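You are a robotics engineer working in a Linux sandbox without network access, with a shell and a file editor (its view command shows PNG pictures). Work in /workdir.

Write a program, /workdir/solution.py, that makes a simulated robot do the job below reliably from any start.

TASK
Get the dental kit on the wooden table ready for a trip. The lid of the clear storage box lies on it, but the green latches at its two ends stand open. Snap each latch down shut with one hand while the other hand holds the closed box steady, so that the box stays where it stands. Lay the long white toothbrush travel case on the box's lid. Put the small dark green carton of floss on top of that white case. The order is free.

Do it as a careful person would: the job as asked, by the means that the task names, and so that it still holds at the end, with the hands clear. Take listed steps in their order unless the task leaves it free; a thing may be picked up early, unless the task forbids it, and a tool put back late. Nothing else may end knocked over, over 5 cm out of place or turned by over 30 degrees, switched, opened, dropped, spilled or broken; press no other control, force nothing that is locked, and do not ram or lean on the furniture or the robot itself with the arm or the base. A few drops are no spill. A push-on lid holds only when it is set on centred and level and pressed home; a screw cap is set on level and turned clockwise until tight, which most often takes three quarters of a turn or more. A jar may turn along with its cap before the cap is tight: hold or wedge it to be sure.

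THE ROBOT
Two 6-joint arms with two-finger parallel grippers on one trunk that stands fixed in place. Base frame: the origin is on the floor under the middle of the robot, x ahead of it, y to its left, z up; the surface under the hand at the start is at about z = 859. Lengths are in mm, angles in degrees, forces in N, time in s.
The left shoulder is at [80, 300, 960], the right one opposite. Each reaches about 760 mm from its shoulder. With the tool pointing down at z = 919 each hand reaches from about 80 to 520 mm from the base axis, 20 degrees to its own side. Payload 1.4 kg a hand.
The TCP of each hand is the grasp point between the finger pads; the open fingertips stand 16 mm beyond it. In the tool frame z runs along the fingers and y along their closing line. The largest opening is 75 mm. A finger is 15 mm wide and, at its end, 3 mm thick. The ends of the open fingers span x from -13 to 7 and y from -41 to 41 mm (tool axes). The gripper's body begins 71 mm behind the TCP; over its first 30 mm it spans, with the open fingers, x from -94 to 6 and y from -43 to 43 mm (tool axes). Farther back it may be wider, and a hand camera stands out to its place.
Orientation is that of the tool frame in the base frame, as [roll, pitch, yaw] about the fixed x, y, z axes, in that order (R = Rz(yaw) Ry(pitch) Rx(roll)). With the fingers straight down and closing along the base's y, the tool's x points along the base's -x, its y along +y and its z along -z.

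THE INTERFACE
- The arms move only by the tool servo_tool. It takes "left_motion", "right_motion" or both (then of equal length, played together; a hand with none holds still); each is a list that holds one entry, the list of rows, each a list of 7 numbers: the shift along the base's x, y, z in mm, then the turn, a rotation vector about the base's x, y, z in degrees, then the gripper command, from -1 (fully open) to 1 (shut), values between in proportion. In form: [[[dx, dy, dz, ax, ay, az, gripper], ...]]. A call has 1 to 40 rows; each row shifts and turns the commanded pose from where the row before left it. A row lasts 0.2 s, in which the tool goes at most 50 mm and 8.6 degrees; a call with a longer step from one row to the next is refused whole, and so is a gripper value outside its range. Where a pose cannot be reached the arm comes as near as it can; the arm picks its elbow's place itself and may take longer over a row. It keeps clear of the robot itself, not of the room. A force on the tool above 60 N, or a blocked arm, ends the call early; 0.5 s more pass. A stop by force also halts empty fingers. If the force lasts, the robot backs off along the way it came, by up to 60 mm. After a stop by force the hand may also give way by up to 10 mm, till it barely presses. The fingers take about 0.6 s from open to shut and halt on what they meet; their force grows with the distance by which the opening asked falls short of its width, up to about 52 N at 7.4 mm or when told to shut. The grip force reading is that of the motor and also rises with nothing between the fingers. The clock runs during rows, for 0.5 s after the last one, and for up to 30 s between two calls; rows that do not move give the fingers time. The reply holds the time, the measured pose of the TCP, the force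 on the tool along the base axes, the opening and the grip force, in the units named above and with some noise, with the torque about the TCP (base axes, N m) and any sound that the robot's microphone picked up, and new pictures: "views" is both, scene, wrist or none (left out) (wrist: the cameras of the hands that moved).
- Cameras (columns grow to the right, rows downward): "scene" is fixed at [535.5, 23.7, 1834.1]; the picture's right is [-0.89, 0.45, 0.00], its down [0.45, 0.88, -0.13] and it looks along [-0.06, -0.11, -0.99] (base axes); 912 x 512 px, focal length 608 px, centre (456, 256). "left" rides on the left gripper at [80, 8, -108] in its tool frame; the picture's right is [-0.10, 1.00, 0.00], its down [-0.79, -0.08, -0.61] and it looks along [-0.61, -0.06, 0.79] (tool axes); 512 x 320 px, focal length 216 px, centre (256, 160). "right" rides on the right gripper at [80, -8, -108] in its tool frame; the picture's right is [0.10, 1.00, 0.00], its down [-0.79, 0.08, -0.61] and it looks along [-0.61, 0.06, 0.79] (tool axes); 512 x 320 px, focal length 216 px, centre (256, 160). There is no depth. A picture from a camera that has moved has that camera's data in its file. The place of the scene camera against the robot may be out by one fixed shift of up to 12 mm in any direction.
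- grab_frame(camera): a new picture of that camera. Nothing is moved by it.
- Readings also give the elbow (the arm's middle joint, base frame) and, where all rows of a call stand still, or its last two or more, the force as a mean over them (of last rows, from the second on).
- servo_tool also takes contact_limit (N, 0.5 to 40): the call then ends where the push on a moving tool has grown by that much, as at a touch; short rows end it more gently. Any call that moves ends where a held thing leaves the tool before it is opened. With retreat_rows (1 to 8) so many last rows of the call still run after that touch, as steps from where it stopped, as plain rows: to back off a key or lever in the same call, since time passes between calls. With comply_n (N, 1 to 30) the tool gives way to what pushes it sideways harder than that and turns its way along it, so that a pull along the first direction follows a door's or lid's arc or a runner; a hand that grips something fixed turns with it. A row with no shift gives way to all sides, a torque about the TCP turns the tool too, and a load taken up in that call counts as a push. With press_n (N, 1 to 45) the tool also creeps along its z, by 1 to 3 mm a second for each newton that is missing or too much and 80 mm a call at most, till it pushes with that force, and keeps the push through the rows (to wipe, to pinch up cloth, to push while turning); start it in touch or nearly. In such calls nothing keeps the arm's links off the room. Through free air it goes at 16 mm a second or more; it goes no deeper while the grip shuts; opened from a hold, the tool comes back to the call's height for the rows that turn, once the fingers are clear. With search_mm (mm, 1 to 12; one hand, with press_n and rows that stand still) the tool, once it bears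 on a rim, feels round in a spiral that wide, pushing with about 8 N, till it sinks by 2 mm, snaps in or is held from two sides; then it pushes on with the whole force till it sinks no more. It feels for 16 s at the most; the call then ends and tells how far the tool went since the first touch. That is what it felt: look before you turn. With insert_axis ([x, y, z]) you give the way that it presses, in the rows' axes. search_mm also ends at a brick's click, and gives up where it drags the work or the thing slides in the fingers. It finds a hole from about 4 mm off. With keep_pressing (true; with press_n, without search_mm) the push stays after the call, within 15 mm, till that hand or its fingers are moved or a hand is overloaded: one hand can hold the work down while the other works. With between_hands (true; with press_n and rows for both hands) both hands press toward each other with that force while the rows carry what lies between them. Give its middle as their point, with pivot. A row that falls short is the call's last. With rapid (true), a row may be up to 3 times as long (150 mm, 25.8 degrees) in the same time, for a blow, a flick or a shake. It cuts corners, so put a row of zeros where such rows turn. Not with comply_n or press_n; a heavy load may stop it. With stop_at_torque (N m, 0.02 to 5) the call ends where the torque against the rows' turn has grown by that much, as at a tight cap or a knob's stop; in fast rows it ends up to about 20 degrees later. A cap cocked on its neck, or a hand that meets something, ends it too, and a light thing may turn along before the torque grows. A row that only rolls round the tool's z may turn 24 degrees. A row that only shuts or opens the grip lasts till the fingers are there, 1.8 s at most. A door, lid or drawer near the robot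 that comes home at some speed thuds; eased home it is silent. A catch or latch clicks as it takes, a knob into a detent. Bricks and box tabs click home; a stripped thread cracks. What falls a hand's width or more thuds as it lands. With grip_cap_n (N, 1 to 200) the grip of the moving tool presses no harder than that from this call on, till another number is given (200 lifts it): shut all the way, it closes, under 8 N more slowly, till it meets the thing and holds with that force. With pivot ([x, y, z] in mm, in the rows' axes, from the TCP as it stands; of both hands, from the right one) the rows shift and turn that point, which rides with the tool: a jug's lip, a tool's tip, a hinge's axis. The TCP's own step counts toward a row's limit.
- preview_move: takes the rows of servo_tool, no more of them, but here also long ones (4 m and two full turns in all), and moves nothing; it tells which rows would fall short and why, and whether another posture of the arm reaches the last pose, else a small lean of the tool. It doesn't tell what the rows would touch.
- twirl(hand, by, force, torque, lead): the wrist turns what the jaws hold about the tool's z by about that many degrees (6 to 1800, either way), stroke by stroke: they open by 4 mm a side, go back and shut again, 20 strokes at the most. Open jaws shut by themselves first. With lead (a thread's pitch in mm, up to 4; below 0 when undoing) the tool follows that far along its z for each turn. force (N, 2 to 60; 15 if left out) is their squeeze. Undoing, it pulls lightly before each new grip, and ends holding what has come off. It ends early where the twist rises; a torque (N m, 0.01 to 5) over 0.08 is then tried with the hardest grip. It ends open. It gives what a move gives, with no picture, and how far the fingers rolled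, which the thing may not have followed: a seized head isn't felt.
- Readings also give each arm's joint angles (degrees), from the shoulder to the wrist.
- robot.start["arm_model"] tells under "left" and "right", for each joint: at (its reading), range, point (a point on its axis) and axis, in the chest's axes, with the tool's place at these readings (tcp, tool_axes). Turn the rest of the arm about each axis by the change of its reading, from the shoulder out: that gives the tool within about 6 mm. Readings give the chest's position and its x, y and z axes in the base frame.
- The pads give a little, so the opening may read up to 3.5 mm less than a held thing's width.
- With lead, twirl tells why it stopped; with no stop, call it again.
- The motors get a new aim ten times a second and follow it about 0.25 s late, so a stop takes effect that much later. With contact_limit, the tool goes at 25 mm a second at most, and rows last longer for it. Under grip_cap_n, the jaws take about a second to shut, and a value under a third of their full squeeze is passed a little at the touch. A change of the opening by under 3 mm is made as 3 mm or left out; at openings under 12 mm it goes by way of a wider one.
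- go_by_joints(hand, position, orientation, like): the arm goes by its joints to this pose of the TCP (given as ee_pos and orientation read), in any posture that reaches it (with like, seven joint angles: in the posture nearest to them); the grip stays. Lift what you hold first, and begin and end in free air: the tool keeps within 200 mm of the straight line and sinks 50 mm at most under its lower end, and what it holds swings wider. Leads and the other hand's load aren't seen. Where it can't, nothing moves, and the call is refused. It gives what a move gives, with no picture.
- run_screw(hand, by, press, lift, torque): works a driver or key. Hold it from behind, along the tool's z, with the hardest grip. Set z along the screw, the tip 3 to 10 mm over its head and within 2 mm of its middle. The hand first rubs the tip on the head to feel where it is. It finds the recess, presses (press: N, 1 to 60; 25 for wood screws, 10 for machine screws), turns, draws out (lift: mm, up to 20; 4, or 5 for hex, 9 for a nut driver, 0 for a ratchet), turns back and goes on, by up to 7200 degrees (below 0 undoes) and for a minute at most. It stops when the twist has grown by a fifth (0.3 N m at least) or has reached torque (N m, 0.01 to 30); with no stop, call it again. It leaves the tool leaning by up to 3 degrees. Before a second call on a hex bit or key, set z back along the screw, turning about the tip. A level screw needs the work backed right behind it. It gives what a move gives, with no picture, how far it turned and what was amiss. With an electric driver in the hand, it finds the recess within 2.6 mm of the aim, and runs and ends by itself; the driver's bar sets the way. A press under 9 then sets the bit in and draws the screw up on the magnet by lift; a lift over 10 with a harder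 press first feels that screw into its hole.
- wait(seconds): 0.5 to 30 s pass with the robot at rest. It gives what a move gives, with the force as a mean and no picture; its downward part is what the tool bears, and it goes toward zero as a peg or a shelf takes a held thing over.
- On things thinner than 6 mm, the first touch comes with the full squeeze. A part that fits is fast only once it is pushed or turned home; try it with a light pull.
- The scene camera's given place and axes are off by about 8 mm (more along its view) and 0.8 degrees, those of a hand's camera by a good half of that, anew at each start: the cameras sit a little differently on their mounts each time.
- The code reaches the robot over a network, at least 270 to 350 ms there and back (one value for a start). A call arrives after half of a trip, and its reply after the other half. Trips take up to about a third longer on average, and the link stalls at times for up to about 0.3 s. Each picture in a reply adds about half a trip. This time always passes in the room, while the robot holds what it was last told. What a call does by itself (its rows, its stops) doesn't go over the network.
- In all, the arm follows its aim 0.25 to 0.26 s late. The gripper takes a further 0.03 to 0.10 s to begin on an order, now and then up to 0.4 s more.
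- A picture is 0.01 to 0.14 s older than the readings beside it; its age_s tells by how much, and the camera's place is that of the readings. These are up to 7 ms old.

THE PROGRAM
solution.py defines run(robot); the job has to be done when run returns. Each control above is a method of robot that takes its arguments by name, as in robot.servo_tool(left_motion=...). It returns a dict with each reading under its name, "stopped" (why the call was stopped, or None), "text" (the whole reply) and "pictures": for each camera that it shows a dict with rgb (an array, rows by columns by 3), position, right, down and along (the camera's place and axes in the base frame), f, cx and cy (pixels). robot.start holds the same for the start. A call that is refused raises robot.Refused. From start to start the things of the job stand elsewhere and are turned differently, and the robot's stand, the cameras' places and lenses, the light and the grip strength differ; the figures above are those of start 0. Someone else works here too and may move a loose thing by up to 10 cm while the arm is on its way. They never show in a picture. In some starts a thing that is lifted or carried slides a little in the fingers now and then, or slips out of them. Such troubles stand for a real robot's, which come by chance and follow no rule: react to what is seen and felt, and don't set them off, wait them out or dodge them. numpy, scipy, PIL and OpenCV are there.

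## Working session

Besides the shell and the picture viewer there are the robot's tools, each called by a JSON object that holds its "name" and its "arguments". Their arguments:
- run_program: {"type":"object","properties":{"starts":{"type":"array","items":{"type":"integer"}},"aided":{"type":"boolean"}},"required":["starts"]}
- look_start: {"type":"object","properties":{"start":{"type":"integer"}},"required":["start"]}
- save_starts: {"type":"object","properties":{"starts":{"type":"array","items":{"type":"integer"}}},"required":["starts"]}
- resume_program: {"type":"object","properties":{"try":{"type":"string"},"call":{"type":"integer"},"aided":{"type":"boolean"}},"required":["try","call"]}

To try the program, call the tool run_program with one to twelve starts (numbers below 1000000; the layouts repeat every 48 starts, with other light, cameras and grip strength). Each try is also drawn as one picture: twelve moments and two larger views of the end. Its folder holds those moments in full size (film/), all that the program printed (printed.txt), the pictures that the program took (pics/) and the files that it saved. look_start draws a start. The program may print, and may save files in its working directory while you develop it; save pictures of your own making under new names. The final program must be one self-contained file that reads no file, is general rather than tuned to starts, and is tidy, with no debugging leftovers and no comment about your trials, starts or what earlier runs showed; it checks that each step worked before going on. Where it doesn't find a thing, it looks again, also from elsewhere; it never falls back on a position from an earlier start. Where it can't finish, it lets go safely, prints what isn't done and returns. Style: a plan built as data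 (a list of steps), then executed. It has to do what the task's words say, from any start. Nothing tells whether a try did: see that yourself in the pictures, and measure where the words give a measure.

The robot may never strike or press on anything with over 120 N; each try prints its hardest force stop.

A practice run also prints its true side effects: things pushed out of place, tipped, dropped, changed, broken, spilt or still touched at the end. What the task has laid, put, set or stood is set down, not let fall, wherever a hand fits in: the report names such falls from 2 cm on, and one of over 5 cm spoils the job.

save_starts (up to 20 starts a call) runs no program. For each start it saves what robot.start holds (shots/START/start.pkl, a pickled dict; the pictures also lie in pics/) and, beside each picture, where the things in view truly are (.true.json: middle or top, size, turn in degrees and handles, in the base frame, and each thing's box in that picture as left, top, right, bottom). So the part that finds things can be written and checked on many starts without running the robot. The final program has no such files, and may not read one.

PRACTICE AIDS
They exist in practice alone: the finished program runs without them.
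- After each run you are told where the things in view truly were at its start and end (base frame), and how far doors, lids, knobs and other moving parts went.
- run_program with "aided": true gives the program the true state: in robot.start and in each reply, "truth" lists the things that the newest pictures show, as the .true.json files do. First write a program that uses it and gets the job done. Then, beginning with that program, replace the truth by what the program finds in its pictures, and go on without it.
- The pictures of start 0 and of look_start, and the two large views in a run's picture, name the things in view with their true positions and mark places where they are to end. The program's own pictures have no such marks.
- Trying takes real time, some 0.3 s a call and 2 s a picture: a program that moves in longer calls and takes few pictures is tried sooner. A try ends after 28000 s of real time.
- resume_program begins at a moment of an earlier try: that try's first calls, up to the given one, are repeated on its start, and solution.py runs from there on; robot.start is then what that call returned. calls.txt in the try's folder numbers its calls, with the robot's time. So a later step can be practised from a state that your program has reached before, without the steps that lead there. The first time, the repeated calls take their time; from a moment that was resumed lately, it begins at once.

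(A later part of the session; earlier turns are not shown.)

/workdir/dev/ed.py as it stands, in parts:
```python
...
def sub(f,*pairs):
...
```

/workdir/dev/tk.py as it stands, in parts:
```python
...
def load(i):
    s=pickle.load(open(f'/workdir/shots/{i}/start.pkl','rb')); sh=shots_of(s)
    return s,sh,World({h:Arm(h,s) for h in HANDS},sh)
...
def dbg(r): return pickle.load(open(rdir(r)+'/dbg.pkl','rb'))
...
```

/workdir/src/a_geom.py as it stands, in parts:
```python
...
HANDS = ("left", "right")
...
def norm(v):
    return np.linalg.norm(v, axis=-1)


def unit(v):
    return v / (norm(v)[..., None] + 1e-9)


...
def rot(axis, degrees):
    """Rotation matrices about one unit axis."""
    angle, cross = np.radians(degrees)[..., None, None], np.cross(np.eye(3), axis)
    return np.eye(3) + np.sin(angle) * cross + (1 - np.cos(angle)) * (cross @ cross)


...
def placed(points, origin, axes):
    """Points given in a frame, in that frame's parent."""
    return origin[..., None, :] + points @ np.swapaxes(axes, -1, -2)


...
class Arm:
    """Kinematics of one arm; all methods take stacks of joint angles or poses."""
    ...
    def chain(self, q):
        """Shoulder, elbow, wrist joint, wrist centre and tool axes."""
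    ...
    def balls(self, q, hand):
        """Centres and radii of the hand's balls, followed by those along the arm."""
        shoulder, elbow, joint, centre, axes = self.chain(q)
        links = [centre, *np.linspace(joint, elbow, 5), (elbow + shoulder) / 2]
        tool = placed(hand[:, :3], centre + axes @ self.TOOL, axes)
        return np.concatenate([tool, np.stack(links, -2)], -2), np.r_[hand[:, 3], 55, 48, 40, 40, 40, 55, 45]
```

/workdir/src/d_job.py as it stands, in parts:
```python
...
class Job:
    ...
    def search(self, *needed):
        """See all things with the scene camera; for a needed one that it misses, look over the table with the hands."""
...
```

```bash
cd /workdir/dev && cat tk.py ed.py hook.py t11.py t9.py rep.py; python3 - <<'E'
import pickle
d=pickle.load(open('/workdir/runs/015_start26/probe.pkl','rb'))
print(len(d)); 
for x in d[:4]: print(x[0], x[2][:400])
E
```

```text
import sys,pickle,json,time,glob,os
for _f in sorted(glob.glob('/workdir/src/[a-d]_*.py')): exec(compile(open(_f).read(),_f,'exec'))
np.set_printoptions(suppress=True,precision=1,linewidth=200)
NAMES={'box':'clear storage box','case':'toothbrush travel case','floss':'mint floss pack','lozenges':'throat lozenges pack','tester':'battery tester'}
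def shots_of(rep,last=None):
    r=rep if 'left_ee_pos' in rep else last
    j={h:np.delete(np.array(r[h+'_joint angles'],float),2) for h in HANDS}; o={h:r[h+'_gripper_width'] for h in HANDS}
    return {c:Shot(c,p,j,o) for c,p in rep.get('pictures',{}).items()}
def truth(rep):
    t=rep['truth']
    if isinstance(t,dict): t=t.get('things',t)
    return {x['name']:x for x in t}
def start_truth(i):
    T={}
    for c in('left','right','scene'): T.update({x['name']:x for x in json.load(open(f'/workdir/shots/{i}/pics/000_{c}.true.json'))['things']})
    return T
def err(w,n,T,joints=None):
    t=T.get(NAMES[n])
    if t is None or n not in w.things: return None
    o,A,s=w.block(n,None,joints); c=o+A[:,2]*s[2]/2
    y=heading(A[:,0])-t['yaw']-(90 if t['size'][0]>t['size'][1] else 0)
    return np.r_[c-t['centre'],(y+90)%180-90]
def draw(w,shot,rgb,k=1):
    im=rgb.copy(); cl=w.clear_of_robot(shot); im[...,2]=np.where(cl>0,im[...,2],np.minimum(im[...,2].astype(int)+50,255))
    im=cv2.resize(im,None,fx=k,fy=k,interpolation=cv2.INTER_CUBIC if k>1 else cv2.INTER_AREA)
    for p in [n for n in w.things if n!='box']+(list(LATCH_END) if 'box' in w.things else [])+(['finger A','finger B'] if shot.camera in HANDS else []):
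        px,d=w.project(w.points(p,shot),shot)
        if d.min()<10: continue
        q=(np.clip((px+.5)*k-.5,-3000,3000)*16).astype(np.int32); f=p.startswith('fi')
        cv2.polylines(im,[q if f else cv2.convexHull(q)],not f,(255,0,255),1,cv2.LINE_AA,4)
    return im
def sheet(tiles,cols,out='/workdir/dev/z.png'):
    h=max(t.shape[0] for t in tiles); wd=max(t.shape[1] for t in tiles)
    M=np.zeros((h*((len(tiles)+cols-1)//cols),wd*cols,3),np.uint8)
    for k,t in enumerate(tiles): M[k//cols*h:k//cols*h+t.shape[0],k%cols*wd:k%cols*wd+t.shape[1]]=t
    cv2.imwrite(out,M[...,::-1])
def label(im,s):
    im=np.ascontiguousarray(im); cv2.putText(im,str(s),(4,14),0,.45,(0,0,0),3); cv2.putText(im,str(s),(4,14),0,.45,(255,255,0),1); return im
def load(i):
    s=pickle.load(open(f'/workdir/shots/{i}/start.pkl','rb')); sh=shots_of(s)
    return s,sh,World({h:Arm(h,s) for h in HANDS},sh)
import functools,copy
def rdir(r): return r if os.path.isdir(r) else sorted(glob.glob('/workdir/runs/'+(r.replace(':','_start') if ':' in r else '*_start'+r)))[-1]
@functools.lru_cache(4)
def dbg(r): return pickle.load(open(rdir(r)+'/dbg.pkl','rb'))
def recall(r,k,when='before'):
    D,MV,st=dbg(r); d=D[k]; c,meta,j,o=d['shot']
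    mp=dict(zip([0]+[n for n,kw,_ in MV if kw.get('views')],sorted({int(os.path.basename(f).split('_')[0]) for f in glob.glob(rdir(r)+'/pics/*.png')})))
    rgb=np.ascontiguousarray(cv2.imread('%s/pics/%03d_%s.png'%(rdir(r),mp[meta['call']],c))[...,::-1]); sh=Shot(c,dict(meta,rgb=rgb),j,o)
    w=World({h:Arm(h,st) for h in HANDS},{h:sh for h in HANDS}); w.mounts=d['mounts']; m,P,th=copy.deepcopy(d[when]); w.mean,w.covariance=m,P; w.things={k:Thing(**v) for k,v in th.items()}
    return w,sh,rgb,d
def dots(w,sh,im,names,k):
    for n in names:
        if n not in w.things: continue
        for p in (LATCH_END if n=='box' else [n]):
            _,pl,nm=w.outline(p,sh,w.mean); fo,va,iv=w.edges(pl,nm,4,n,sh,w.clear_view(p,sh))
            for a,b,v,i in zip(pl,fo,va,iv):
                if i: cv2.circle(im,tuple(((b if v else a)*k+k/2).astype(int).tolist()),2,(0,80,255) if v else (255,0,0),-1)
    return im
import glob
def sub(f,*pairs):
    f=glob.glob('/workdir/src/'+f+'_*.py')[0] if len(f)==1 else f; s=open(f).read()
    for a,b in zip(pairs[::2],pairs[1::2]):
        if isinstance(a,tuple):
            assert s.count(a[0])==1,(f,a,s.count(a[0])); i=s.index(a[0]); j=s.index(a[1],i+1) if a[1] else len(s); s=s[:i]+b+s[j:]
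        else:
            assert s.count(a)==1,(f,a,s.count(a)); s=s.replace(a,b)
    open(f,'w').write(s)

# ---- dev hook
import pickle, copy, time, traceback
_run=run
def run(robot):
    np.set_printoptions(suppress=True,precision=1,linewidth=250)
    L=open('log.txt','w'); D=[]; T={}; N=[0]; W=[None]; B=[None]; MV=[]
    def say(*a): print(*a,file=L,flush=True)
    def note(r):
        t=r.get('truth')
        if t:
            if isinstance(t,dict): t=t.get('things',t)
            T.update({x['name']:x for x in t})
        for p in (r.get('pictures') or {}).values(): p['call']=N[0]
    class Proxy:
        start=robot.start; Refused=robot.Refused
        def __getattr__(s,k):
            def f(**kw):
                r=getattr(robot,k)(**kw); N[0]+=1; note(r)
                ex=[l for l in r['text'].split('\n') if l.startswith('heard') or 'reach' in l or 'stopp' in l or 'itself' in l]
                if ex or r['stopped']: say('   #%d'%N[0],r['stopped'],ex)
                MV.append((N[0],kw,{k:v for k,v in r.items() if k not in('pictures','truth')}))
                return r
            return f
    note(robot.start)
    def wrap(cls,name,before=None,after=None):
        f=getattr(cls,name)
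        def g(s,*a,**k):
            if before: before(s,*a,**k)
            r=f(s,*a,**k)
            if after: after(r,s,*a,**k)
            return r
        setattr(cls,name,g)
    def meta(r,s,camera,picture,*a): s.meta={k:v for k,v in picture.items() if k!='rgb'}
    wrap(Shot,'__init__',None,meta)
    wrap(Body,'__init__',lambda s,*a:B.__setitem__(0,s))
    F=[]
    def snap(w): return w.mean.copy(),w.covariance.copy(),copy.deepcopy({k:vars(t) for k,t in w.things.items()})
    def pre(kind):
        def f(w,*a,**k):
            W[0]=w; F.clear(); sh=[x for x in a if isinstance(x,Shot)][0]
            D.append(dict(kind=kind,args=[x for x in a if x is not sh],kw=k,shot=(sh.camera,sh.meta,sh.joints,sh.openings),before=snap(w),truth=dict(T),mounts=w.mounts))
        return f
    def post(r,w,*a,**k):
        d=D[-1]; d['after']=snap(w); c=d['shot'][0]; j=''
        if c in HANDS: j=w.tool(c,d['shot'][2])[0]-w.tool(c,d['shot'][2],d['before'][0])[0]
        say('  ',len(D)-1,d['kind'],'#%d'%d['shot'][1]['call'],c,d['args'],j,*(F if d['kind']!='find' else sorted([f for f in F if '!' not in f],key=lambda f:int(f[3:].split('/')[0]))[-2:]),r if d['kind']=='find' else '')
    wrap(World,'observe',pre('observe'),post); wrap(World,'find',pre('find'),post)
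    wrap(World,'fit',None,lambda f,w,n,s,*a:f and F.append('%s%s%.0f/%.0f/%.0f'%(n[:2],' ' if f.good() else '!',f.share*100,f.cover*100,f.surprise)))
    for n in('survey','shut_latch','put','withdraw','make_safe','search','release'):
        if hasattr(Job,n): wrap(Job,n,lambda s,*a,n=n,**k:say(n,a,'#%d'%N[0],'cpu %.0f'%time.process_time()))
    wrap(Job,'check_held',lambda s,h,n:say('   width',s.body.openings[h],'#%d'%N[0]))
    wrap(Planner,'transfer',None,lambda r,s,*a:r[0]<300 and say('   plan',a,round(r[0]),r[1]))
    wrap(Planner,'latch_push',None,lambda r,s,*a:r[0]<60 and say('   plan',a,round(r[0]),r[1]))
    wrap(Trouble,'__init__',lambda s,*a:say('TROUBLE',*a,'#%d'%N[0]))
    def fol(r,s,h,path,step=30,within=None,free=True):
        if step<=12: say('   go',h,'#%d'%N[0],'err',s.arms[h].pose(s.true(h))[0]-s.arms[h].pose(np.atleast_2d(path)[-1])[0],'F',np.array(MV[-1][2][h+'_force']))
    wrap(Body,'follow',None,fol)
    try: _run(Proxy())
    except Exception: say(traceback.format_exc()); raise
    finally:
        say('END #%d'%N[0],'cpu %.0f'%time.process_time()); pickle.dump((D,MV,{k:v for k,v in robot.start.items() if k!='pictures'}),open('dbg.pkl','wb'))
from tk import *
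import re
LB='tip fin body top arm cam wrist j4 f1 f2 f3 elbow upper'.split()
for run in sys.argv[1:]:
    D,MV,st=dbg(run); arms={h:Arm(h,st) for h in HANDS}; J=lambda r,h:np.delete(np.array(r[h+'_joint angles']),2); S={h:arms[h].pose(J(st,h)) for h in HANDS}; out=[]
    for n,kw,r in MV:
        if 'position' in kw: S[kw['hand']]=np.array(kw['position']),Rotation.from_euler('xyz',kw['orientation'],degrees=True).as_matrix(); continue
        G=[]
        for k in range(max(len(kw.get(h+'_motion',[[]])[0]) for h in HANDS)):
            for h in HANDS:
                if h+'_motion' in kw: row=np.array(kw[h+'_motion'][0][k]); S[h]=S[h][0]+row[:3],spin(row[3:6])@S[h][1]
            (a,ra),(b,rb)=[arms[h].balls(arms[h].solve(*S[h]),ROUGH_HAND) for h in HANDS]; d=cdist(a,b)-ra[:,None]-rb; i,j=np.unravel_index(d.argmin(),d.shape); G.append((round(d.min()),LB[i],LB[j]))
        if 'other arm' in r['text']: k=int(re.search(r'row (\d+)',r['text']).group(1)); print(run,n,'MEET',G[max(k-3,0):k])
        elif min(G)[0]<50 and len(G)>1: out.append('#%d %d %s-%s'%(n,*min(G)))
    print(run,'ok:',*out,sep=', ')
from t4 import *
for i in map(int,sys.argv[1:]):
    w=true_world(i); P=Planner(w); o=[]
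    for l in LATCH_END:
        (c,pu),h,f=min(((P.latch_push(h,l,f),h,f) for h in HANDS for f in(0,1,-1)),key=lambda x:x[0][0]); hg=w.hinge(l); q=P.latch_stroke(h,l,f,pu)
        g=OTHER[h]; ho=P.box_hold(g,l,f,q); qh=P.lid_touch(g,l,ho)[-1]; Fs=np.arange(0,61)
        def top(h,q,tip,k):
            a=w.arms[h]; return '%d/%d'%(max([F for F in Fs if a.wind_up(q,tip,latch_forces(hg[1][:,1],F)[k])<=1]),max([0]+[F for F in Fs if P.strain(h,a.pushing(q,tip,latch_forces(hg[1][:,1],F)[k])+[0,0,3.5,0,0,0],0)<1e-6]))
        o.append('%s f%d c%.0f push%s hold%s at%s gap%.0f'%(h[0],f,c,top(h,q[-1],fingertip(f),0),top(g,qh,fingertip(0),1),ho[3:].astype(int),P.arm_gap(g,qh,q).min()))
    print(i,*o,sep=' | ',flush=True)
from tk import *
import re
for r in sys.argv[1:]:
    d=rdir(r); L=open(d+'/log.txt').read().split('\n'); o=[]
    for l in L:
        if 'ended early' in l: continue
        if l.startswith(('TROUBLE','END','   #')) or 'Error' in l:
            l=re.sub(r"None |approached as far as the arm can: row \d+ |TROUBLE |[\[\]'\"]|heard: |; the commanded pose.*",'',l.strip()); o.append(l[:130])
    print('==',d[14:],*o[:12],sep=' | ')
320
[25.68016376 23.73130336 71.4704261  44.42756983 60.12705367 64.48499345] every row is in reach
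[25.68016376 23.73130336 71.4704261  44.42756983 60.12705367 64.48499345] every row is in reach
[25.68016376 23.73130336 71.4704261  44.42756983 60.12705367 64.48499345] every row is in reach
[25.68016376 23.73130336 71.4704261  44.42756983 60.12705367 64.48499345] left hand would fall short: row 37, 38, 39, 40 (row 37: the arm would meet the other arm; short by 9.0 mm and 3.0 degrees; no clear posture reaches the last pose from here; it does with the tool turned by [-9.0, -11.0, -5.0] degrees about the base axes)
```

```bash
cd /workdir/dev && cat > t12.py <<'E'
from tk import *
import re
d=pickle.load(open('/workdir/runs/015_start26/probe.pkl','rb'))
st=pickle.load(open('/workdir/shots/26/start.pkl','rb'))
arms={h:Arm(h,st) for h in HANDS}
LB='tip fin body top arm cam wrist j4 f1 f2 f3 elbow upper'.split()
POS=[];NEG=[]
for qr,path,t in d:
    path=np.array(path)
    m=re.search(r'\(row (\d+): ([^;]*)',t)
    if not m: NEG+= [(qr,q) for q in path]; continue
    k=int(m.group(1))
    NEG+=[(qr,q) for q in path[:k]]
    if 'other arm' in m.group(2): POS.append((qr,path[k],path[k-1],k,t))
def gap(qr,ql,H=ROUGH_HAND):
    (a,ra),(b,rb)=arms['left'].balls(ql,H),arms['right'].balls(qr,H); D=cdist(a,b)-ra[:,None]-rb; i,j=np.unravel_index(D.argmin(),D.shape); return round(D.min()),LB[i],LB[j]
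if __name__=='__main__':
    import collections
    print(len(POS),len(NEG),collections.Counter(re.search(r'\(row (\d+): ([^;]*)',t).group(2) if '(row' in t else t for _,_,t in d))
    G=sorted([(gap(a,b),gap(a,c)[0],k) for a,b,c,k,t in POS],reverse=True)
    print(*['%d/%d %s-%s'%(g[0],p,g[1],g[2]) for g,p,k in G],sep=', ')
    N=sorted(gap(a,b) for a,b in NEG); print(N[:20])
E
python3 t12.py
```

```text
155 11290 Counter({'every row is in reach': 165, 'the arm would meet the other arm': 155})
38/42 body-body, 36/41 body-wrist, 33/36 wrist-body, 30/36 body-wrist, 12/14 body-body, 9/15 wrist-wrist, 9/10 wrist-cam, 7/9 body-body, 5/10 wrist-wrist, 5/9 body-body, 3/10 wrist-wrist, 3/11 wrist-body, 3/8 body-body, 2/7 wrist-body, 2/6 body-body, 2/6 body-body, 2/3 body-body, 1/6 body-tip, 1/6 body-body, 1/6 body-body, 1/4 body-body, 0/5 tip-body, 0/2 body-body, -1/4 body-body, -1/4 body-body, -3/3 body-body, -3/2 body-body, -3/1 body-body, -5/-2 body-body, -7/-3 wrist-cam, -8/-2 wrist-body, -8/-3 wrist-body, -8/0 body-body, -8/-3 body-body, -9/-2 body-body, -10/-9 wrist-cam, -10/-6 body-body, -11/-5 wrist-body, -11/-11 fin-arm, -12/-8 body-body, -12/-9 arm-body, -13/-10 wrist-cam, -13/-7 wrist-body, -13/-8 fin-body, -13/-12 fin-body, -13/-12 body-cam, -13/-6 body-body, -13/-7 body-body, -13/-10 body-body, -14/-10 body-body, -14/-10 body-body, -15/-12 cam-top, -15/-8 body-body, -15/-8 body-body, -16/-12 fin-body, -16/-9 body-body, -17/-13 wrist-cam, -17/-10 wrist-body, -17/-13 body-fin, -17/-12 body-body, -17/-14 arm-body, -19/-14 body-body, -20/-14 wrist-cam, -20/-16 body-body, -21/-18 cam-body, -21/-17 body-body, -23/-15 wrist-body, -23/-16 body-body, -25/-19 body-body, -25/-20 body-body, -25/-22 body-body, -27/-24 body-body, -27/-24 body-body, -28/-24 body-body, -30/-26 wrist-cam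, -31/-25 body-body, -31/-25 body-body, -34/-28 body-body, -35/-30 body-body, -36/-32 body-body, -36/-32 body-body, -36/-32 body-arm, -37/-34 wrist-cam, -37/-32 cam-wrist, -37/-34 body-body, -38/-33 wrist-cam, -38/-33 top-cam, -38/-32 tip-body, -38/-32 fin-body, -38/-35 cam-top, -38/-32 cam-body, -38/-35 body-wrist, -38/-31 body-body, -38/-34 body-body, -38/-32 body-arm, -39/-35 wrist-cam, -39/-33 body-fin, -39/-34 body-body, -39/-37 body-body, -39/-39 body-body, -39/-34 arm-fin, -40/-32 body-body, -40/-35 body-body, -40/-36 arm-fin, -43/-39 wrist-cam, -43/-39 wrist-cam, -44/-40 wrist-cam, -44/-39 cam-top, -44/-38 body-body, -45/-39 wrist-cam, -45/-38 cam-wrist, -45/-41 cam-top, -45/-40 body-body, -45/-42 body-body, -46/-41 body-body, -46/-41 body-body, -47/-44 wrist-cam, -47/-42 body-fin, -47/-42 body-body, -48/-42 body-body, -49/-42 body-body, -49/-43 body-body, -50/-46 body-tip, -51/-45 body-body, -51/-47 body-body, -52/-52 body-body, -53/-46 body-fin, -54/-48 body-arm, -55/-50 top-cam, -56/-52 body-fin, -56/-49 body-body, -56/-55 body-body, -57/-54 body-body, -58/-57 body-cam, -59/-58 body-fin, -60/-55 body-body, -60/-57 body-body, -60/-58 body-body, -61/-58 body-arm, -62/-62 body-body, -64/-57 body-body, -65/-61 body-body, -66/-61 body-body, -66/-62 body-body, -69/-64 body-arm, -70/-67 fin-body, -71/-65 body-body, -71/-69 body-body, -73/-69 body-body, -81/-74 body-body, -82/-78 body-body, -83/-77 body-body, -84/-78 body-body, -88/-82 body-body, -96/-90 body-body
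[(-90, 'body', 'body'), (-84, 'body', 'body'), (-82, 'body', 'body'), (-78, 'body', 'body'), (-78, 'body', 'body'), (-78, 'body', 'body'), (-77, 'body', 'body'), (-76, 'body', 'body'), (-74, 'body', 'body'), (-74, 'body', 'body'), (-73, 'body', 'body'), (-72, 'body', 'body'), (-72, 'body', 'body'), (-71, 'body', 'body'), (-70, 'body', 'body'), (-70, 'body', 'body'), (-70, 'cam', 'body'), (-70, 'cam', 'body'), (-70, 'cam', 'body'), (-69, 'body', 'body')]
```

```bash
cd /workdir/dev && cat > t13.py <<'E'
from t12 import *
def pairs(qr,ql,n=7):
    (a,ra),(b,rb)=arms['left'].balls(ql,ROUGH_HAND),arms['right'].balls(qr,ROUGH_HAND); D=cdist(a,b)-ra[:,None]-rb
    return ' '.join('%d %s-%s,'%(D.ravel()[k],LB[k//13],LB[k%13]) for k in np.argsort(D.ravel())[:n])
if __name__=='__main__':
  for a,b,c,k,t in sorted(POS,key=lambda x:-gap(x[0],x[1])[0])[:8]: print(a,b,k,pairs(a,b),t[t.index('(row'):][:90])
  for a,b,c,k,t in sorted(POS,key=lambda x:gap(x[0],x[1])[0])[:4]: print(a,b,k,pairs(a,b),t[t.index('(row'):][:90])
  D,MV,st=dbg('014:9'); J=lambda r,h:np.delete(np.array(r[h+'_joint angles']),2)
  for n,kw,r in MV:
    if 'other arm' in r['text']: print(n,J(r,'right'),J(r,'left'),pairs(J(r,'right'),J(r,'left')),[l for l in r['text'].split('\n') if 'other arm' in l])
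E
python3 t13.py; python3 t11.py 014:9 013:9 013:3 013:13
```

```text
[ 50.1  28.3  59.3  63.  119.3 -59.8] [19.2  1.6 79.1 58.4 78.4 -0.6] 16 38 body-body, 39 body-wrist, 42 body-top, 43 fin-body, 50 tip-body, 63 fin-top, 68 top-wrist, (row 16: the arm would meet the other arm; short by 5.0 mm and 1.0 degrees; no clear postu
[ 50.1  28.3  59.3  63.  119.3 -59.8] [ 21.8  -6.7  88.4  49.5  84.9 -39. ] 15 36 body-wrist, 45 body-top, 47 body-body, 63 top-wrist, 65 fin-body, 75 wrist-wrist, 77 tip-body, (row 15: the arm would meet the other arm; short by 4.0 mm and 2.0 degrees; no clear postu
[ 35.7  14.4  78.4  36.3  71.3 -52.3] [ 35.9  10.8  87.9  72.7 119.8 -63.3] 18 33 wrist-body, 49 top-body, 57 body-body, 65 wrist-top, 73 j4-body, 75 body-fin, 80 wrist-wrist, (row 18: the arm would meet the other arm; short by 7.0 mm and 5.0 degrees; another postur
[ 50.1  28.3  59.3  63.  119.3 -59.8] [ 26.7   1.5  78.3  61.1  99.9 -24. ] 12 30 body-wrist, 33 body-body, 35 body-top, 43 top-wrist, 45 wrist-wrist, 62 fin-body, 64 wrist-j4, (row 12: the arm would meet the other arm; short by 5.0 mm and 1.0 degrees; no clear postu
[ 50.1  28.3  59.3  63.  119.3 -59.8] [24.5 24.5 70.5 39.  83.2  0.2] 24 11 body-body, 18 wrist-body, 21 top-body, 32 body-fin, 33 arm-body, 37 wrist-top, 41 j4-wrist, (row 24: the arm would meet the other arm; short by 7.0 mm and 1.0 degrees; no clear postu
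[29.9 35.3 44.5 70.  77.5 64.3] [ 42.8   4.3  98.9  58.5 135.6  90.5] 33 9 wrist-cam, 33 top-cam, 50 body-cam, 51 j4-cam, 63 wrist-arm, 64 arm-cam, 75 body-fin, (row 33: the arm would meet the other arm; short by 5.0 mm and 2.0 degrees; no clear postu
[ 50.1  28.3  59.3  63.  119.3 -59.8] [ 29.1  23.1  55.3  72.6 113.2 -44.7] 16 9 wrist-wrist, 14 body-body, 27 wrist-top, 32 top-body, 35 top-wrist, 36 top-top, 39 body-top, (row 16: the arm would meet the other arm; short by 7.0 mm and 2.0 degrees; no clear postu
[ 39.1  16.5  68.5  62.1  81.4 -96.5] [ 34.   16.1  57.5  51.4  86.2 -63.7] 34 6 body-body, 21 body-top, 26 body-wrist, 35 fin-body, 49 top-wrist, 53 top-body, 56 top-top, (row 34: the arm would meet the other arm; short by 10.0 mm and 3.0 degrees; no clear post
[ 35.7  14.4  78.4  36.3  71.3 -52.3] [ 38.   15.4  78.3  34.9  85.9 -77.6] 38 -96 body-body, -46 top-body, -45 body-fin, -29 fin-fin, -27 body-top, -20 fin-body, -14 wrist-body, (row 38: the arm would meet the other arm; short by 5.0 mm and 2.0 degrees; no clear postu
[ 35.7  14.4  78.4  36.3  71.3 -52.3] [ 36.7  26.2  57.   56.1  84.6 -45.9] 30 -87 body-body, -46 top-body, -45 body-fin, -34 fin-fin, -23 fin-tip, -22 body-top, -17 fin-body, (row 30: the arm would meet the other arm; short by 7.0 mm and 2.0 degrees; no clear postu
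[ 45.2  17.5  70.4  54.7  99.5 -89.3] [ 33.8   8.2  86.4  34.9  68.4 -28.6] 37 -83 body-body, -37 fin-body, -30 body-top, -28 fin-fin, -25 body-fin, -21 top-body, -6 tip-fin, (row 37: the arm would meet the other arm; short by 5.0 mm and 1.0 degrees; no clear postu
[ 45.2  17.5  70.4  54.7  99.5 -89.3] [34.3  6.2 94.1 21.1 76.4 39.7] 36 -82 body-body, -41 fin-body, -39 fin-fin, -35 body-fin, -28 top-body, -22 body-top, -7 tip-fin, (row 36: the arm would meet the other arm; short by 6.0 mm and 1.0 degrees; no clear postu
20 [  60.3   44.9   36.1   80.8  102.7 -109.5] [ 4.1 47.1 44.  71.6 41.6 10.1] 51 cam-body, 62 cam-fin, 73 elbow-body, 73 cam-tip, 77 elbow-wrist, 81 f3-body, 82 elbow-top, ['left hand out of reach, approached as far as the arm can: row 12 (row 12: the arm would meet the other arm; short by 4.0 mm and 1.0 degrees)']
32 [  60.5   44.9   38.2   79.3  102.6 -109.5] [ 4.  46.7 44.6 74.1 40.5  5.3] 52 cam-body, 66 cam-fin, 73 elbow-wrist, 75 elbow-body, 80 cam-tip, 80 elbow-top, 83 f3-body, ['left hand out of reach, approached as far as the arm can: row 12 (row 12: the arm would meet the other arm; short by 4.0 mm and 1.0 degrees)']
44 [  60.6   42.6   41.    78.6  103.  -109.3] [ 4.9 46.2 44.4 73.9 41.4  2. ] 59 cam-body, 70 cam-fin, 75 elbow-wrist, 75 elbow-body, 82 elbow-top, 82 cam-tip, 83 f3-body, ['left hand out of reach, approached as far as the arm can: row 12 (row 12: the arm would meet the other arm; short by 4.0 mm and 1.0 degrees)']
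142 [  60.8   44.    38.3   79.5  103.4 -109. ] [ 3.9 46.8 43.3 75.1 40.8  2.7] 59 cam-body, 71 cam-fin, 74 elbow-body, 76 elbow-wrist, 81 elbow-top, 83 f3-body, 83 cam-tip, ['left hand out of reach, approached as far as the arm can: row 12 (row 12: the arm would meet the other arm; short by 7.0 mm and 1.0 degrees)']
154 [  60.6   45.4   35.8   80.6  103.4 -108.6] [ 3.5 52.4 39.7 79.2 36.2 18.3] 44 cam-body, 57 cam-fin, 64 elbow-body, 72 cam-tip, 75 f3-body, 78 elbow-top, 78 elbow-wrist, ['left hand out of reach, approached as far as the arm can: row 12 (row 12: the arm would meet the other arm; short by 4.0 mm and 1.0 degrees)']
166 [  60.5   43.5   38.9   79.2  103.2 -109.5] [ 4.7 55.1 37.  79.2 34.6 20.9] 44 cam-body, 52 cam-fin, 58 elbow-body, 65 cam-tip, 71 f3-body, 77 elbow-top, 80 elbow-wrist, ['left hand out of reach, approached as far as the arm can: row 13 (row 13: the arm would meet the other arm; short by 24.0 mm and 4.0 degrees)']
014:9 20 MEET [(70, 'cam', 'body'), (60, 'cam', 'body'), (52, 'cam', 'body')]
014:9 32 MEET [(74, 'cam', 'body'), (63, 'cam', 'body'), (54, 'cam', 'body')]
014:9 44 MEET [(78, 'cam', 'body'), (67, 'cam', 'body'), (58, 'cam', 'body')]
014:9 142 MEET [(75, 'cam', 'body'), (64, 'cam', 'body'), (55, 'cam', 'body')]
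014:9 154 MEET [(62, 'cam', 'body'), (51, 'cam', 'body'), (43, 'cam', 'body')]
014:9 166 MEET [(52, 'cam', 'body'), (44, 'cam', 'body'), (38, 'cam', 'body')]
014:9, ok:, #156 44 cam-body, #157 49 cam-body, #167 41 cam-body, #169 47 cam-body
013:9, ok:
013:3, ok:
013:13, ok:
```

```bash
cd /workdir/dev && cat > t14.py <<'E'
from t12 import *
from scipy.optimize import least_squares
J=lambda r,h:np.delete(np.array(r[h+'_joint angles']),2)
P=[(a,(b+c)/2) for a,b,c,k,t in POS]
for n,kw,r in dbg('014:9')[1]:
    if 'other arm' in r['text']: P.append((J(r,'right'),J(r,'left')))
N=[x for x in NEG[::3] if gap(*x)[0]<110]
for run in '014:9 014:11 014:13 013:3 013:6 013:9 013:13'.split():
    N+=[x for x in [(J(r,'right'),J(r,'left')) for n,kw,r in dbg(run)[1] if 'other arm' not in r['text']] if gap(*x)[0]<110]
print(len(P),len(N))
Q=np.array(P+N)
def frames(h,q):
    a=arms[h]; sh,el,jo,ce,ax=a.chain(q); sw=rot(Z,a.side*q[:,0]); wr=sw@rot(Y,q[:,1:4].sum(-1)-180); l5=wr@rot(X,a.side*(90-q[:,4])); fo=sw@rot(Y,q[:,1:3].sum(-1)-90)
    return dict(tool=(ce+ax@a.TOOL,ax),l5=(ce,l5),l4=(ce,wr),fore=(el,fo))
FR={h:frames(h,Q[:,k]) for k,h in enumerate(('right','left'))}
def gaps(B,fr):
    C={h:np.stack([FR[h][f][0]+FR[h][f][1]@b[:3] for f,b in zip(fr,B)],1) for h in HANDS}
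    D=norm(C['left'][:,:,None]-C['right'][:,None])-B[:,3][:,None]-B[:,3]
    return D.reshape(len(Q),-1).min(1)
def res(x,fr,x0):
    g=gaps(x.reshape(-1,4),fr); w=np.ones(len(P)); w[-6:]=2
    return np.r_[g[:len(P)]*w,np.minimum(g[len(P):],0),0.1*(x-x0)]
B0=[('tool',0,0,4,10),('tool',-12,0,-30,18),('tool',-15,0,-76,25),('tool',-70,0,-76,25),('tool',-44,0,-120,35),('tool',40,0,-122,15),('tool',88,0,-119,20),('l5',0,0,0,40),('l4',0,0,74,40),('fore',122,0,30,35),('fore',60,0,30,35),('fore',0,0,0,50)]
if __name__=='__main__':
  for ex in [None]+[(f,*(70*s*v),35) for f in('l5','l4') for v in(X,Y) for s in(1,-1)]+[('tool',*(np.array([-44,0,-140])+70*s*v),35) for v in(X,Y) for s in(1,-1)]:
    B=B0+([ex] if ex else []); fr=[b[0] for b in B]; x0=np.array([b[1:] for b in B],float).ravel()
    r=least_squares(res,x0,args=(fr,x0),max_nfev=15,loss='soft_l1',f_scale=5); g=gaps(r.x.reshape(-1,4),fr)
    print(ex and (ex[0],np.array(ex[1:])),round(r.cost),r.x[-4:],np.percentile(g[:len(P)],[0,5,50,95,100]),g[len(P)-6:len(P)],flush=True)
E
timeout 550 python3 t14.py
```

```text
161 3180
None 4644 [ 0.  0.  0. 50.] [-18.7  -9.8   2.6  21.   38.1] [-0.2 -0.2  9.4  9.1  2.9  8.6]
('l5', array([70.,  0.,  0., 35.])) 3002 [57.6  5.4 -6.7 37.3] [-11.7  -5.6   1.1  17.8  42.1] [2.6 0.1 1.6 1.5 0.9 1.8]
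('l5', array([-70.,  -0.,  -0.,  35.])) 4099 [-66.9 -13.9  -5.4  19.7] [-18.7  -7.6   1.6  18.9  38.7] [ 0.3  0.5 10.5 10.3  1.   6.7]
('l5', array([ 0., 70.,  0., 35.])) 3898 [42.5 40.2 -4.  19.9] [-17.2  -6.3   1.   20.   40.6] [ 0.3 -0.8  0.8  0.3 -0.5  0.9]
('l5', array([ -0., -70.,  -0.,  35.])) 6625 [ -7.9 -76.6 -30.4  21.3] [-29.5  -9.2   4.2  25.5  75.5] [ 9.1  0.4 13.6 12.5  0.7 12.1]
('l4', array([70.,  0.,  0., 35.])) 2861 [65.7  3.9 -3.6 34. ] [-12.8  -6.3   0.7  17.1  43. ] [ 1.5 -1.1  0.4  0.3 -0.4  0.7]
('l4', array([-70.,  -0.,  -0.,  35.])) 3507 [-140.2  -82.8   18.3   33.7] [-13.   -7.7   1.4  16.9  38.5] [-1.9  1.9  0.7  2.5  1.   0.2]
('l4', array([ 0., 70.,  0., 35.])) 4281 [ 13.1  41.8 -11.1  30.4] [-12.8  -7.3   0.2  29.8  64.5] [ 0.1 -0.7  0.9  0.4 -0.4  0.6]
('l4', array([ -0., -70.,  -0.,  35.])) 3784 [  5.3 -53.9 -32.3  12.7] [-15.   -9.8   2.2  17.   35.5] [-0.3 -0.1  9.5  9.4  1.   7.7]
('tool', array([  26.,    0., -140.,   35.])) 3961 [  32.2   -6.8 -121.9   10.9] [-20.9  -7.6   2.4  18.5  28.8] [-0.4  2.5 12.9 12.3  1.   5.3]
('tool', array([-114.,    0., -140.,   35.])) 3102 [-108.7  -40.9 -117.1    5.7] [-12.   -9.3   1.4  16.4  30.7] [-0.4 -0.1  1.2  0.1 -1.   1.3]
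('tool', array([ -44.,   70., -140.,   35.])) 4582 [ -34.9   65.6 -184.2   32.4] [-23.5  -6.6   1.8  18.   44.1] [ 0.2  1.2 10.1 10.3  1.3  6.9]
('tool', array([ -44.,  -70., -140.,   35.])) 4472 [ -69.5  -81.6 -139.5    4.3] [-18.4  -8.5   2.   21.9  44. ] [ 9.4 11.3 11.6 10.4  4.2  2.7]
```

```bash
cd /workdir/dev && cat > t15.py <<'E'
from t14 import *
def show(B):
    fr=[b[0] for b in B]; x0=np.array([b[1:] for b in B],float).ravel()
    r=least_squares(res,x0,args=(fr,x0),max_nfev=30,loss='soft_l1',f_scale=5); Bx=r.x.reshape(-1,4); g=gaps(Bx,fr)
    print(round(r.cost),np.percentile(g[:len(P)],[0,5,50,95,100]),g[len(P)-6:len(P)])
    C={h:np.stack([FR[h][f][0]+FR[h][f][1]@b[:3] for f,b in zip(fr,Bx)],1) for h in HANDS}
    D=(norm(C['left'][:,:,None]-C['right'][:,None])-Bx[:,3][:,None]-Bx[:,3])[:len(P)].reshape(len(P),-1); k=D.argmin(1); n=len(B)
    for i,(f,b) in enumerate(zip(fr,Bx)): print(f,b,((k//n==i)|(k%n==i)).sum())
    for i in np.argsort(-g[:len(P)])[:5]: print(round(g[i]),k[i]//n,k[i]%n,Q[i].ravel())
show(B0+[('l4',66,0,0,34),('l4',50,0,60,30),('tool',-44,30,-76,20),('tool',-44,-30,-76,20)])
E
timeout 550 python3 t15.py
```

```text
161 3180
1259 [-7.3 -4.9  0.4  7.8 31.1] [ 0.1 -0.5  0.2  0.4 -0.1  0.6]
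tool [19.  -1.7  2.4  7.7] 7
tool [-30.8   5.4 -39.    9.2] 12
tool [-14.9   5.8 -81.9   5.2] 3
tool [-93.3  -1.8 -55.9   5.4] 14
tool [ -44.2   -1.7 -148.2   31.1] 47
tool [  32.9    1.3 -116.9    8.1] 11
tool [  90.5   -1.5 -116.6    4.9] 21
l5 [ 8.8  5.1  7.7 32.8] 10
l4 [  2.2 -13.   57.   36.4] 10
fore [122.  -0.  30.  35.] 0
fore [ 48.  -28.9  64.7  61.4] 6
fore [ 0.  0. -0. 50.] 0
l4 [66.4  2.6 -5.5 32.9] 92
l4 [57.9  0.9 57.5 30.9] 3
tool [-62.7  43.6 -63.2   9.5] 11
tool [-82.1 -63.5 -64.9   5.5] 36
31 12 5 [ 29.9  35.3  44.5  70.   77.5  64.3  35.2  18.7  84.2  60.  123.2 -70.1]
23 15 6 [ 29.9  35.3  44.5  70.   77.5  64.3  44.9  13.6  66.   50.7 103.8 -69.1]
20 14 12 [ 37.2   7.7  89.7  36.3  99.1  90.   39.4  14.7  55.7  75.8  83.8 -73.4]
19 15 14 [30.3 35.6 38.8 72.1 81.  74.9 30.  39.9 40.7 60.9 96.9 10.9]
13 5 0 [30.3 35.6 38.8 72.1 81.  74.9 29.5 35.2 51.6 41.  89.  35.2]
```

```bash
cd /workdir/dev && python3 - <<'E'
from ed import sub
sub('a',('        shoulder, elbow, joint, centre, axes = self.chain(q)\n        links',''),
'''        shoulder, elbow, joint, centre, axes = self.chain(q)
        across = rot(Z, self.side * q[..., 0]) @ Y
        motor, arch = 64 * np.cross(across, unit(joint - centre)), 20 * np.cross(unit(joint - elbow), across)
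        links = [centre, centre + motor, joint + 0.8 * motor, joint, *np.linspace(joint, elbow, 5)[1:4] + arch,
                 elbow, (elbow + shoulder) / 2]
        tool = placed(hand[:, :3], centre + axes @ self.TOOL, axes)
        return np.concatenate([tool, np.stack(links, -2)], -2), np.r_[hand[:, 3], 44, 40, 36, 46, 40, 42, 52, 55, 45]
''')
sub('c',('ROUGH_HAND = ','TRUNK'),'''ROUGH_HAND = np.array([(0, 0, 4, 14), (-12, 0, -22, 28), (-22, 0, -66, 40), (-68, 36, -66, 34), (-68, -36, -66, 34),
                       (-44, 0, -122, 38), (40, 0, -122, 20), (88, 0, -119, 28)], float)
''')
E
sed -i "s/^LB=.*/LB='tip fin body b+ b- top arm cam wrist motor brk j4 f1 f2 f3 elbow upper'.split()/" t11.py t12.py; sed -i 's/k\/\/13/k\/\/len(LB)/; s/k%13/k%len(LB)/' t13.py; python3 t12.py; python3 t13.py | cut -c1-220
```

```text
155 11290 Counter({'every row is in reach': 165, 'the arm would meet the other arm': 155})
8/10 b+-tip, 4/10 motor-body, -2/3 j4-motor, -7/-2 b--motor, -7/-2 b--motor, -8/-5 motor-motor, -9/-8 wrist-motor, -9/-9 fin-arm, -10/-6 top-motor, -11/-7 wrist-b-, -12/-8 motor-b-, -12/-7 b--fin, -12/-12 b--b-, -13/-10 wrist-motor, -13/-6 motor-b-, -13/-9 b--motor, -13/-8 b+-motor, -13/-10 arm-motor, -14/-8 motor-motor, -14/-10 motor-motor, -14/-8 motor-b-, -14/-8 fin-b-, -14/-8 body-b-, -14/-14 b--cam, -14/-10 b--body, -14/-11 b--b+, -15/-10 top-motor, -15/-10 motor-b-, -15/-10 motor-b-, -15/-11 b--motor, -16/-8 motor-b-, -17/-12 motor-motor, -17/-15 cam-b+, -17/-13 b--b+, -18/-10 wrist-b-, -18/-11 top-b-, -18/-14 motor-motor, -18/-10 motor-b+, -19/-16 wrist-motor, -20/-16 body-b-, -20/-18 b--b-, -20/-18 b--b-, -21/-15 wrist-b-, -21/-18 tip-body, -22/-19 b--top, -23/-16 wrist-b-, -23/-16 motor-motor, -23/-19 b--fin, -23/-19 b--fin, -23/-18 b--b-, -24/-19 top-b-,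 -24/-20 top-b-, -24/-22 cam-wrist, -24/-20 b--top, -25/-21 wrist-motor, -25/-19 b--body, -25/-19 b+-fin, -26/-23 b--b-, -26/-24 b--b-, -26/-19 b+-fin, -27/-30 fin-body, -27/-21 fin-b+, -27/-26 body-body, -27/-23 body-b-, -27/-26 b--fin, -28/-24 top-cam, -28/-25 top-cam, -28/-22 b--top, -29/-31 b--cam, -29/-26 b--b-, -29/-29 arm-b+, -30/-26 wrist-cam, -30/-26 motor-cam, -30/-25 fin-b-, -30/-25 b--b-, -30/-29 b--b-, -31/-27 wrist-cam, -31/-27 motor-cam, -31/-27 fin-fin, -31/-26 fin-b-, -31/-27 b--body, -31/-27 b--b-, -31/-33 b--b-, -32/-26 wrist-cam, -32/-27 top-cam, -32/-27 cam-wrist, -32/-29 cam-top, -32/-33 body-b-, -32/-27 b--fin, -32/-30 b--cam, -33/-29 cam-b+, -33/-30 b--b-, -34/-31 wrist-cam, -34/-35 b--b-, -35/-39 body-body, -35/-35 b+-fin, -36/-35 body-tip, -37/-31 top-cam, -37/-30 body-arm, -37/-31 arm-fin, -38/-34 body-fin, -38/-34 body-body, -38/-36 b--b-, -38/-45 b+-body, -38/-30 b+-b+, -38/-36 b+-b+, -38/-34 arm-fin, -39/-38 top-cam, -39/-33 cam-top, -39/-35 cam-top, -39/-39 b--body, -40/-41 body-cam, -41/-44 b+-b+, -42/-39 body-b+, -42/-46 b--b-, -42/-38 arm-b-, -43/-40 b--b-, -44/-43 top-b-, -44/-48 b--b-, -44/-44 b+-b-, -45/-42 b--body, -46/-41 body-tip, -46/-47 body-b-, -46/-45 b--b-, -46/-46 b--b-, -46/-52 b--b-, -46/-47 b+-b-, -46/-49 b+-b-, -47/-42 b--b-, -47/-51 b--b-, -48/-43 body-b-, -48/-44 body-b-, -48/-43 b+-b-, -49/-44 top-cam, -49/-45 body-body, -49/-49 body-b-, -50/-46 fin-b-, -50/-45 body-b+, -50/-43 b--body, -50/-50 b--b-, -51/-47 b--body, -51/-49 b--body, -51/-46 b+-body, -52/-56 body-b+, -53/-55 body-b-, -53/-46 b--body, -54/-50 b--body, -55/-54 b+-body, -57/-61 body-b-, -57/-60 b--body, -58/-52 body-b-, -58/-54 body-b-, -59/-63 b--b-, -65/-59 b+-body, -68/-68 body-b-
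[(-68, 'body', 'b-'), (-66, 'body', 'b-'), (-64, 'b-', 'b-'), (-63, 'b-', 'b-'), (-63, 'body', 'b-'), (-63, 'body', 'b-'), (-62, 'body', 'b-'), (-61, 'b-', 'b-'), (-61, 'body', 'b-'), (-60, 'b-', 'b-'), (-60, 'b-', 'body'), (-60, 'b-', 'body'), (-60, 'body', 'b-'), (-59, 'b+', 'body'), (-58, 'b-', 'b-'), (-58, 'b-', 'b-'), (-58, 'body', 'b+'), (-58, 'body', 'b+'), (-58, 'body', 'b-'), (-57, 'b-', 'b-')]
[25.7 23.7 71.5 44.4 60.1 64.5] [ 36.2  24.1  72.   65.2 118.7 -47.4] 29 7 b+-tip, 8 b--tip, 9 b+-fin, 14 motor-body, 18 b--fin, 28 wrist-cam, 30 motor-b+, (row 29: the arm would meet the other arm; short by 6.0 mm and 2
[29.9 35.3 44.5 70.  77.5 64.3] [ 35.7  18.9  84.2  59.9 123.6 -71. ] 25 4 motor-body, 5 wrist-cam, 9 motor-arm, 12 motor-cam, 14 b+-tip, 19 j4-cam, 21 b+-fin, (row 25: the arm would meet the other arm; short by 5.0 mm a
[ 50.1  28.3  59.3  63.  119.3 -59.8] [24.5 24.5 70.5 39.  83.2  0.2] 24 -1 j4-motor, 5 top-b-, 6 wrist-b-, 19 body-b-, 25 b--b-, 25 wrist-motor, 26 f1-motor, (row 24: the arm would meet the other arm; short by 7.0 mm an
[37.2  7.7 89.7 36.3 99.1 90. ] [34.5 25.3 37.  78.3 81.   9.9] 39 -7 b--motor, 6 tip-body, 14 fin-body, 23 cam-cam, 26 tip-fin, 28 body-motor, 28 fin-arm, (row 39: the arm would meet the other arm; short by 7.0 mm and 1
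[ 50.1  28.3  59.3  63.  119.3 -59.8] [19.2  1.6 79.1 58.4 78.4 -0.6] 16 -6 b--motor, 28 b--b-, 30 fin-b-, 31 body-motor, 35 top-motor, 41 tip-b-, 42 body-b-, (row 16: the arm would meet the other arm; short by 5.0 mm an
[ 50.1  28.3  59.3  63.  119.3 -59.8] [ 26.9  -1.5 107.6  25.1  99.7  55. ] 34 -8 motor-motor, 2 b--b-, 11 body-b-, 12 arm-b+, 14 cam-b+, 16 body-b+, 26 top-b-, (row 34: the arm would meet the other arm; short by 4.0 mm 
[25.7 23.7 71.5 44.4 60.1 64.5] [44.7  7.6 73.9 34.2 89.2 30.5] 39 -8 fin-arm, -7 tip-arm, 2 body-cam, 7 fin-cam, 14 tip-wrist, 15 body-arm, 18 tip-top, (row 39: the arm would meet the other arm; short by 3.0 mm and 0.0 
[ 50.1  28.3  59.3  63.  119.3 -59.8] [ 31.7  34.4  36.5  59.5  82.9 -24.7] 32 -9 wrist-motor, 4 arm-b-, 5 j4-brk, 6 j4-motor, 8 body-b-, 11 cam-b-, 15 top-motor, (row 32: the arm would meet the other arm; short by 9.0 m
[ 50.1  28.3  59.3  63.  119.3 -59.8] [25.  19.4 71.9 51.5 55.  43. ] 40 -67 body-b-, -36 fin-body, -25 fin-fin, -25 body-body, -24 tip-fin, -17 top-b-, -14 tip-body, (row 40: the arm would meet the other arm; short by 4
[37.2  7.7 89.7 36.3 99.1 90. ] [  40.2   32.1   48.5   81.3   94.3 -107.6] 38 -64 b+-body, -24 b+-fin, -19 body-fin, -18 fin-tip, -14 motor-motor, -12 body-body, -8 fin-fin, (row 38: the arm would meet the other arm; sh
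[ 45.2  17.5  70.4  54.7  99.5 -89.3] [ 35.3  22.   54.1  71.6  96.4 -67.4] 37 -59 b--b-, -23 body-b-, -19 b--body, -15 wrist-motor, -11 motor-motor, -6 b--top, -6 top-b-, (row 37: the arm would meet the other arm; short
[ 35.7  14.4  78.4  36.3  71.3 -52.3] [ 38.3  21.7  55.8  52.5  89.8 -77.6] 31 -57 body-b-, -37 b--top, -26 b--body, -25 b--b+, -23 fin-b-, -22 b+-motor, -19 b--b-, (row 31: the arm would meet the other arm; short by 8.0
20 [  60.3   44.9   36.1   80.8  102.7 -109.5] [ 4.1 47.1 44.  71.6 41.6 10.1] 36 f3-motor, 53 elbow-motor, 55 elbow-b-, 60 f2-motor, 64 cam-fin, 66 cam-body, 66 cam-b-, ['left hand out of reach, approached as far as the
32 [  60.5   44.9   38.2   79.3  102.6 -109.5] [ 4.  46.7 44.6 74.1 40.5  5.3] 32 f3-motor, 47 elbow-motor, 57 f2-motor, 58 elbow-b-, 65 cam-b-, 67 cam-body, 68 cam-fin, ['left hand out of reach, approached as far as the
44 [  60.6   42.6   41.    78.6  103.  -109.3] [ 4.9 46.2 44.4 73.9 41.4  2. ] 34 f3-motor, 50 elbow-motor, 57 elbow-b-, 58 f2-motor, 71 cam-b-, 72 cam-fin, 73 f3-b-, ['left hand out of reach, approached as far as the ar
142 [  60.8   44.    38.3   79.5  103.4 -109. ] [ 3.9 46.8 43.3 75.1 40.8  2.7] 35 f3-motor, 50 elbow-motor, 55 elbow-b-, 60 f2-motor, 71 cam-b-, 71 f3-b-, 73 cam-fin, ['left hand out of reach, approached as far as the a
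154 [  60.6   45.4   35.8   80.6  103.4 -108.6] [ 3.5 52.4 39.7 79.2 36.2 18.3] 42 f3-motor, 45 elbow-b-, 54 elbow-motor, 58 cam-body, 59 cam-fin, 61 cam-b-, 62 f3-b-, ['left hand out of reach, approached as far as the a
166 [  60.5   43.5   38.9   79.2  103.2 -109.5] [ 4.7 55.1 37.  79.2 34.6 20.9] 39 elbow-b-, 45 f3-motor, 54 cam-fin, 56 cam-body, 57 f3-b-, 58 elbow-motor, 66 cam-b-, ['left hand out of reach, approached as far as the a
```

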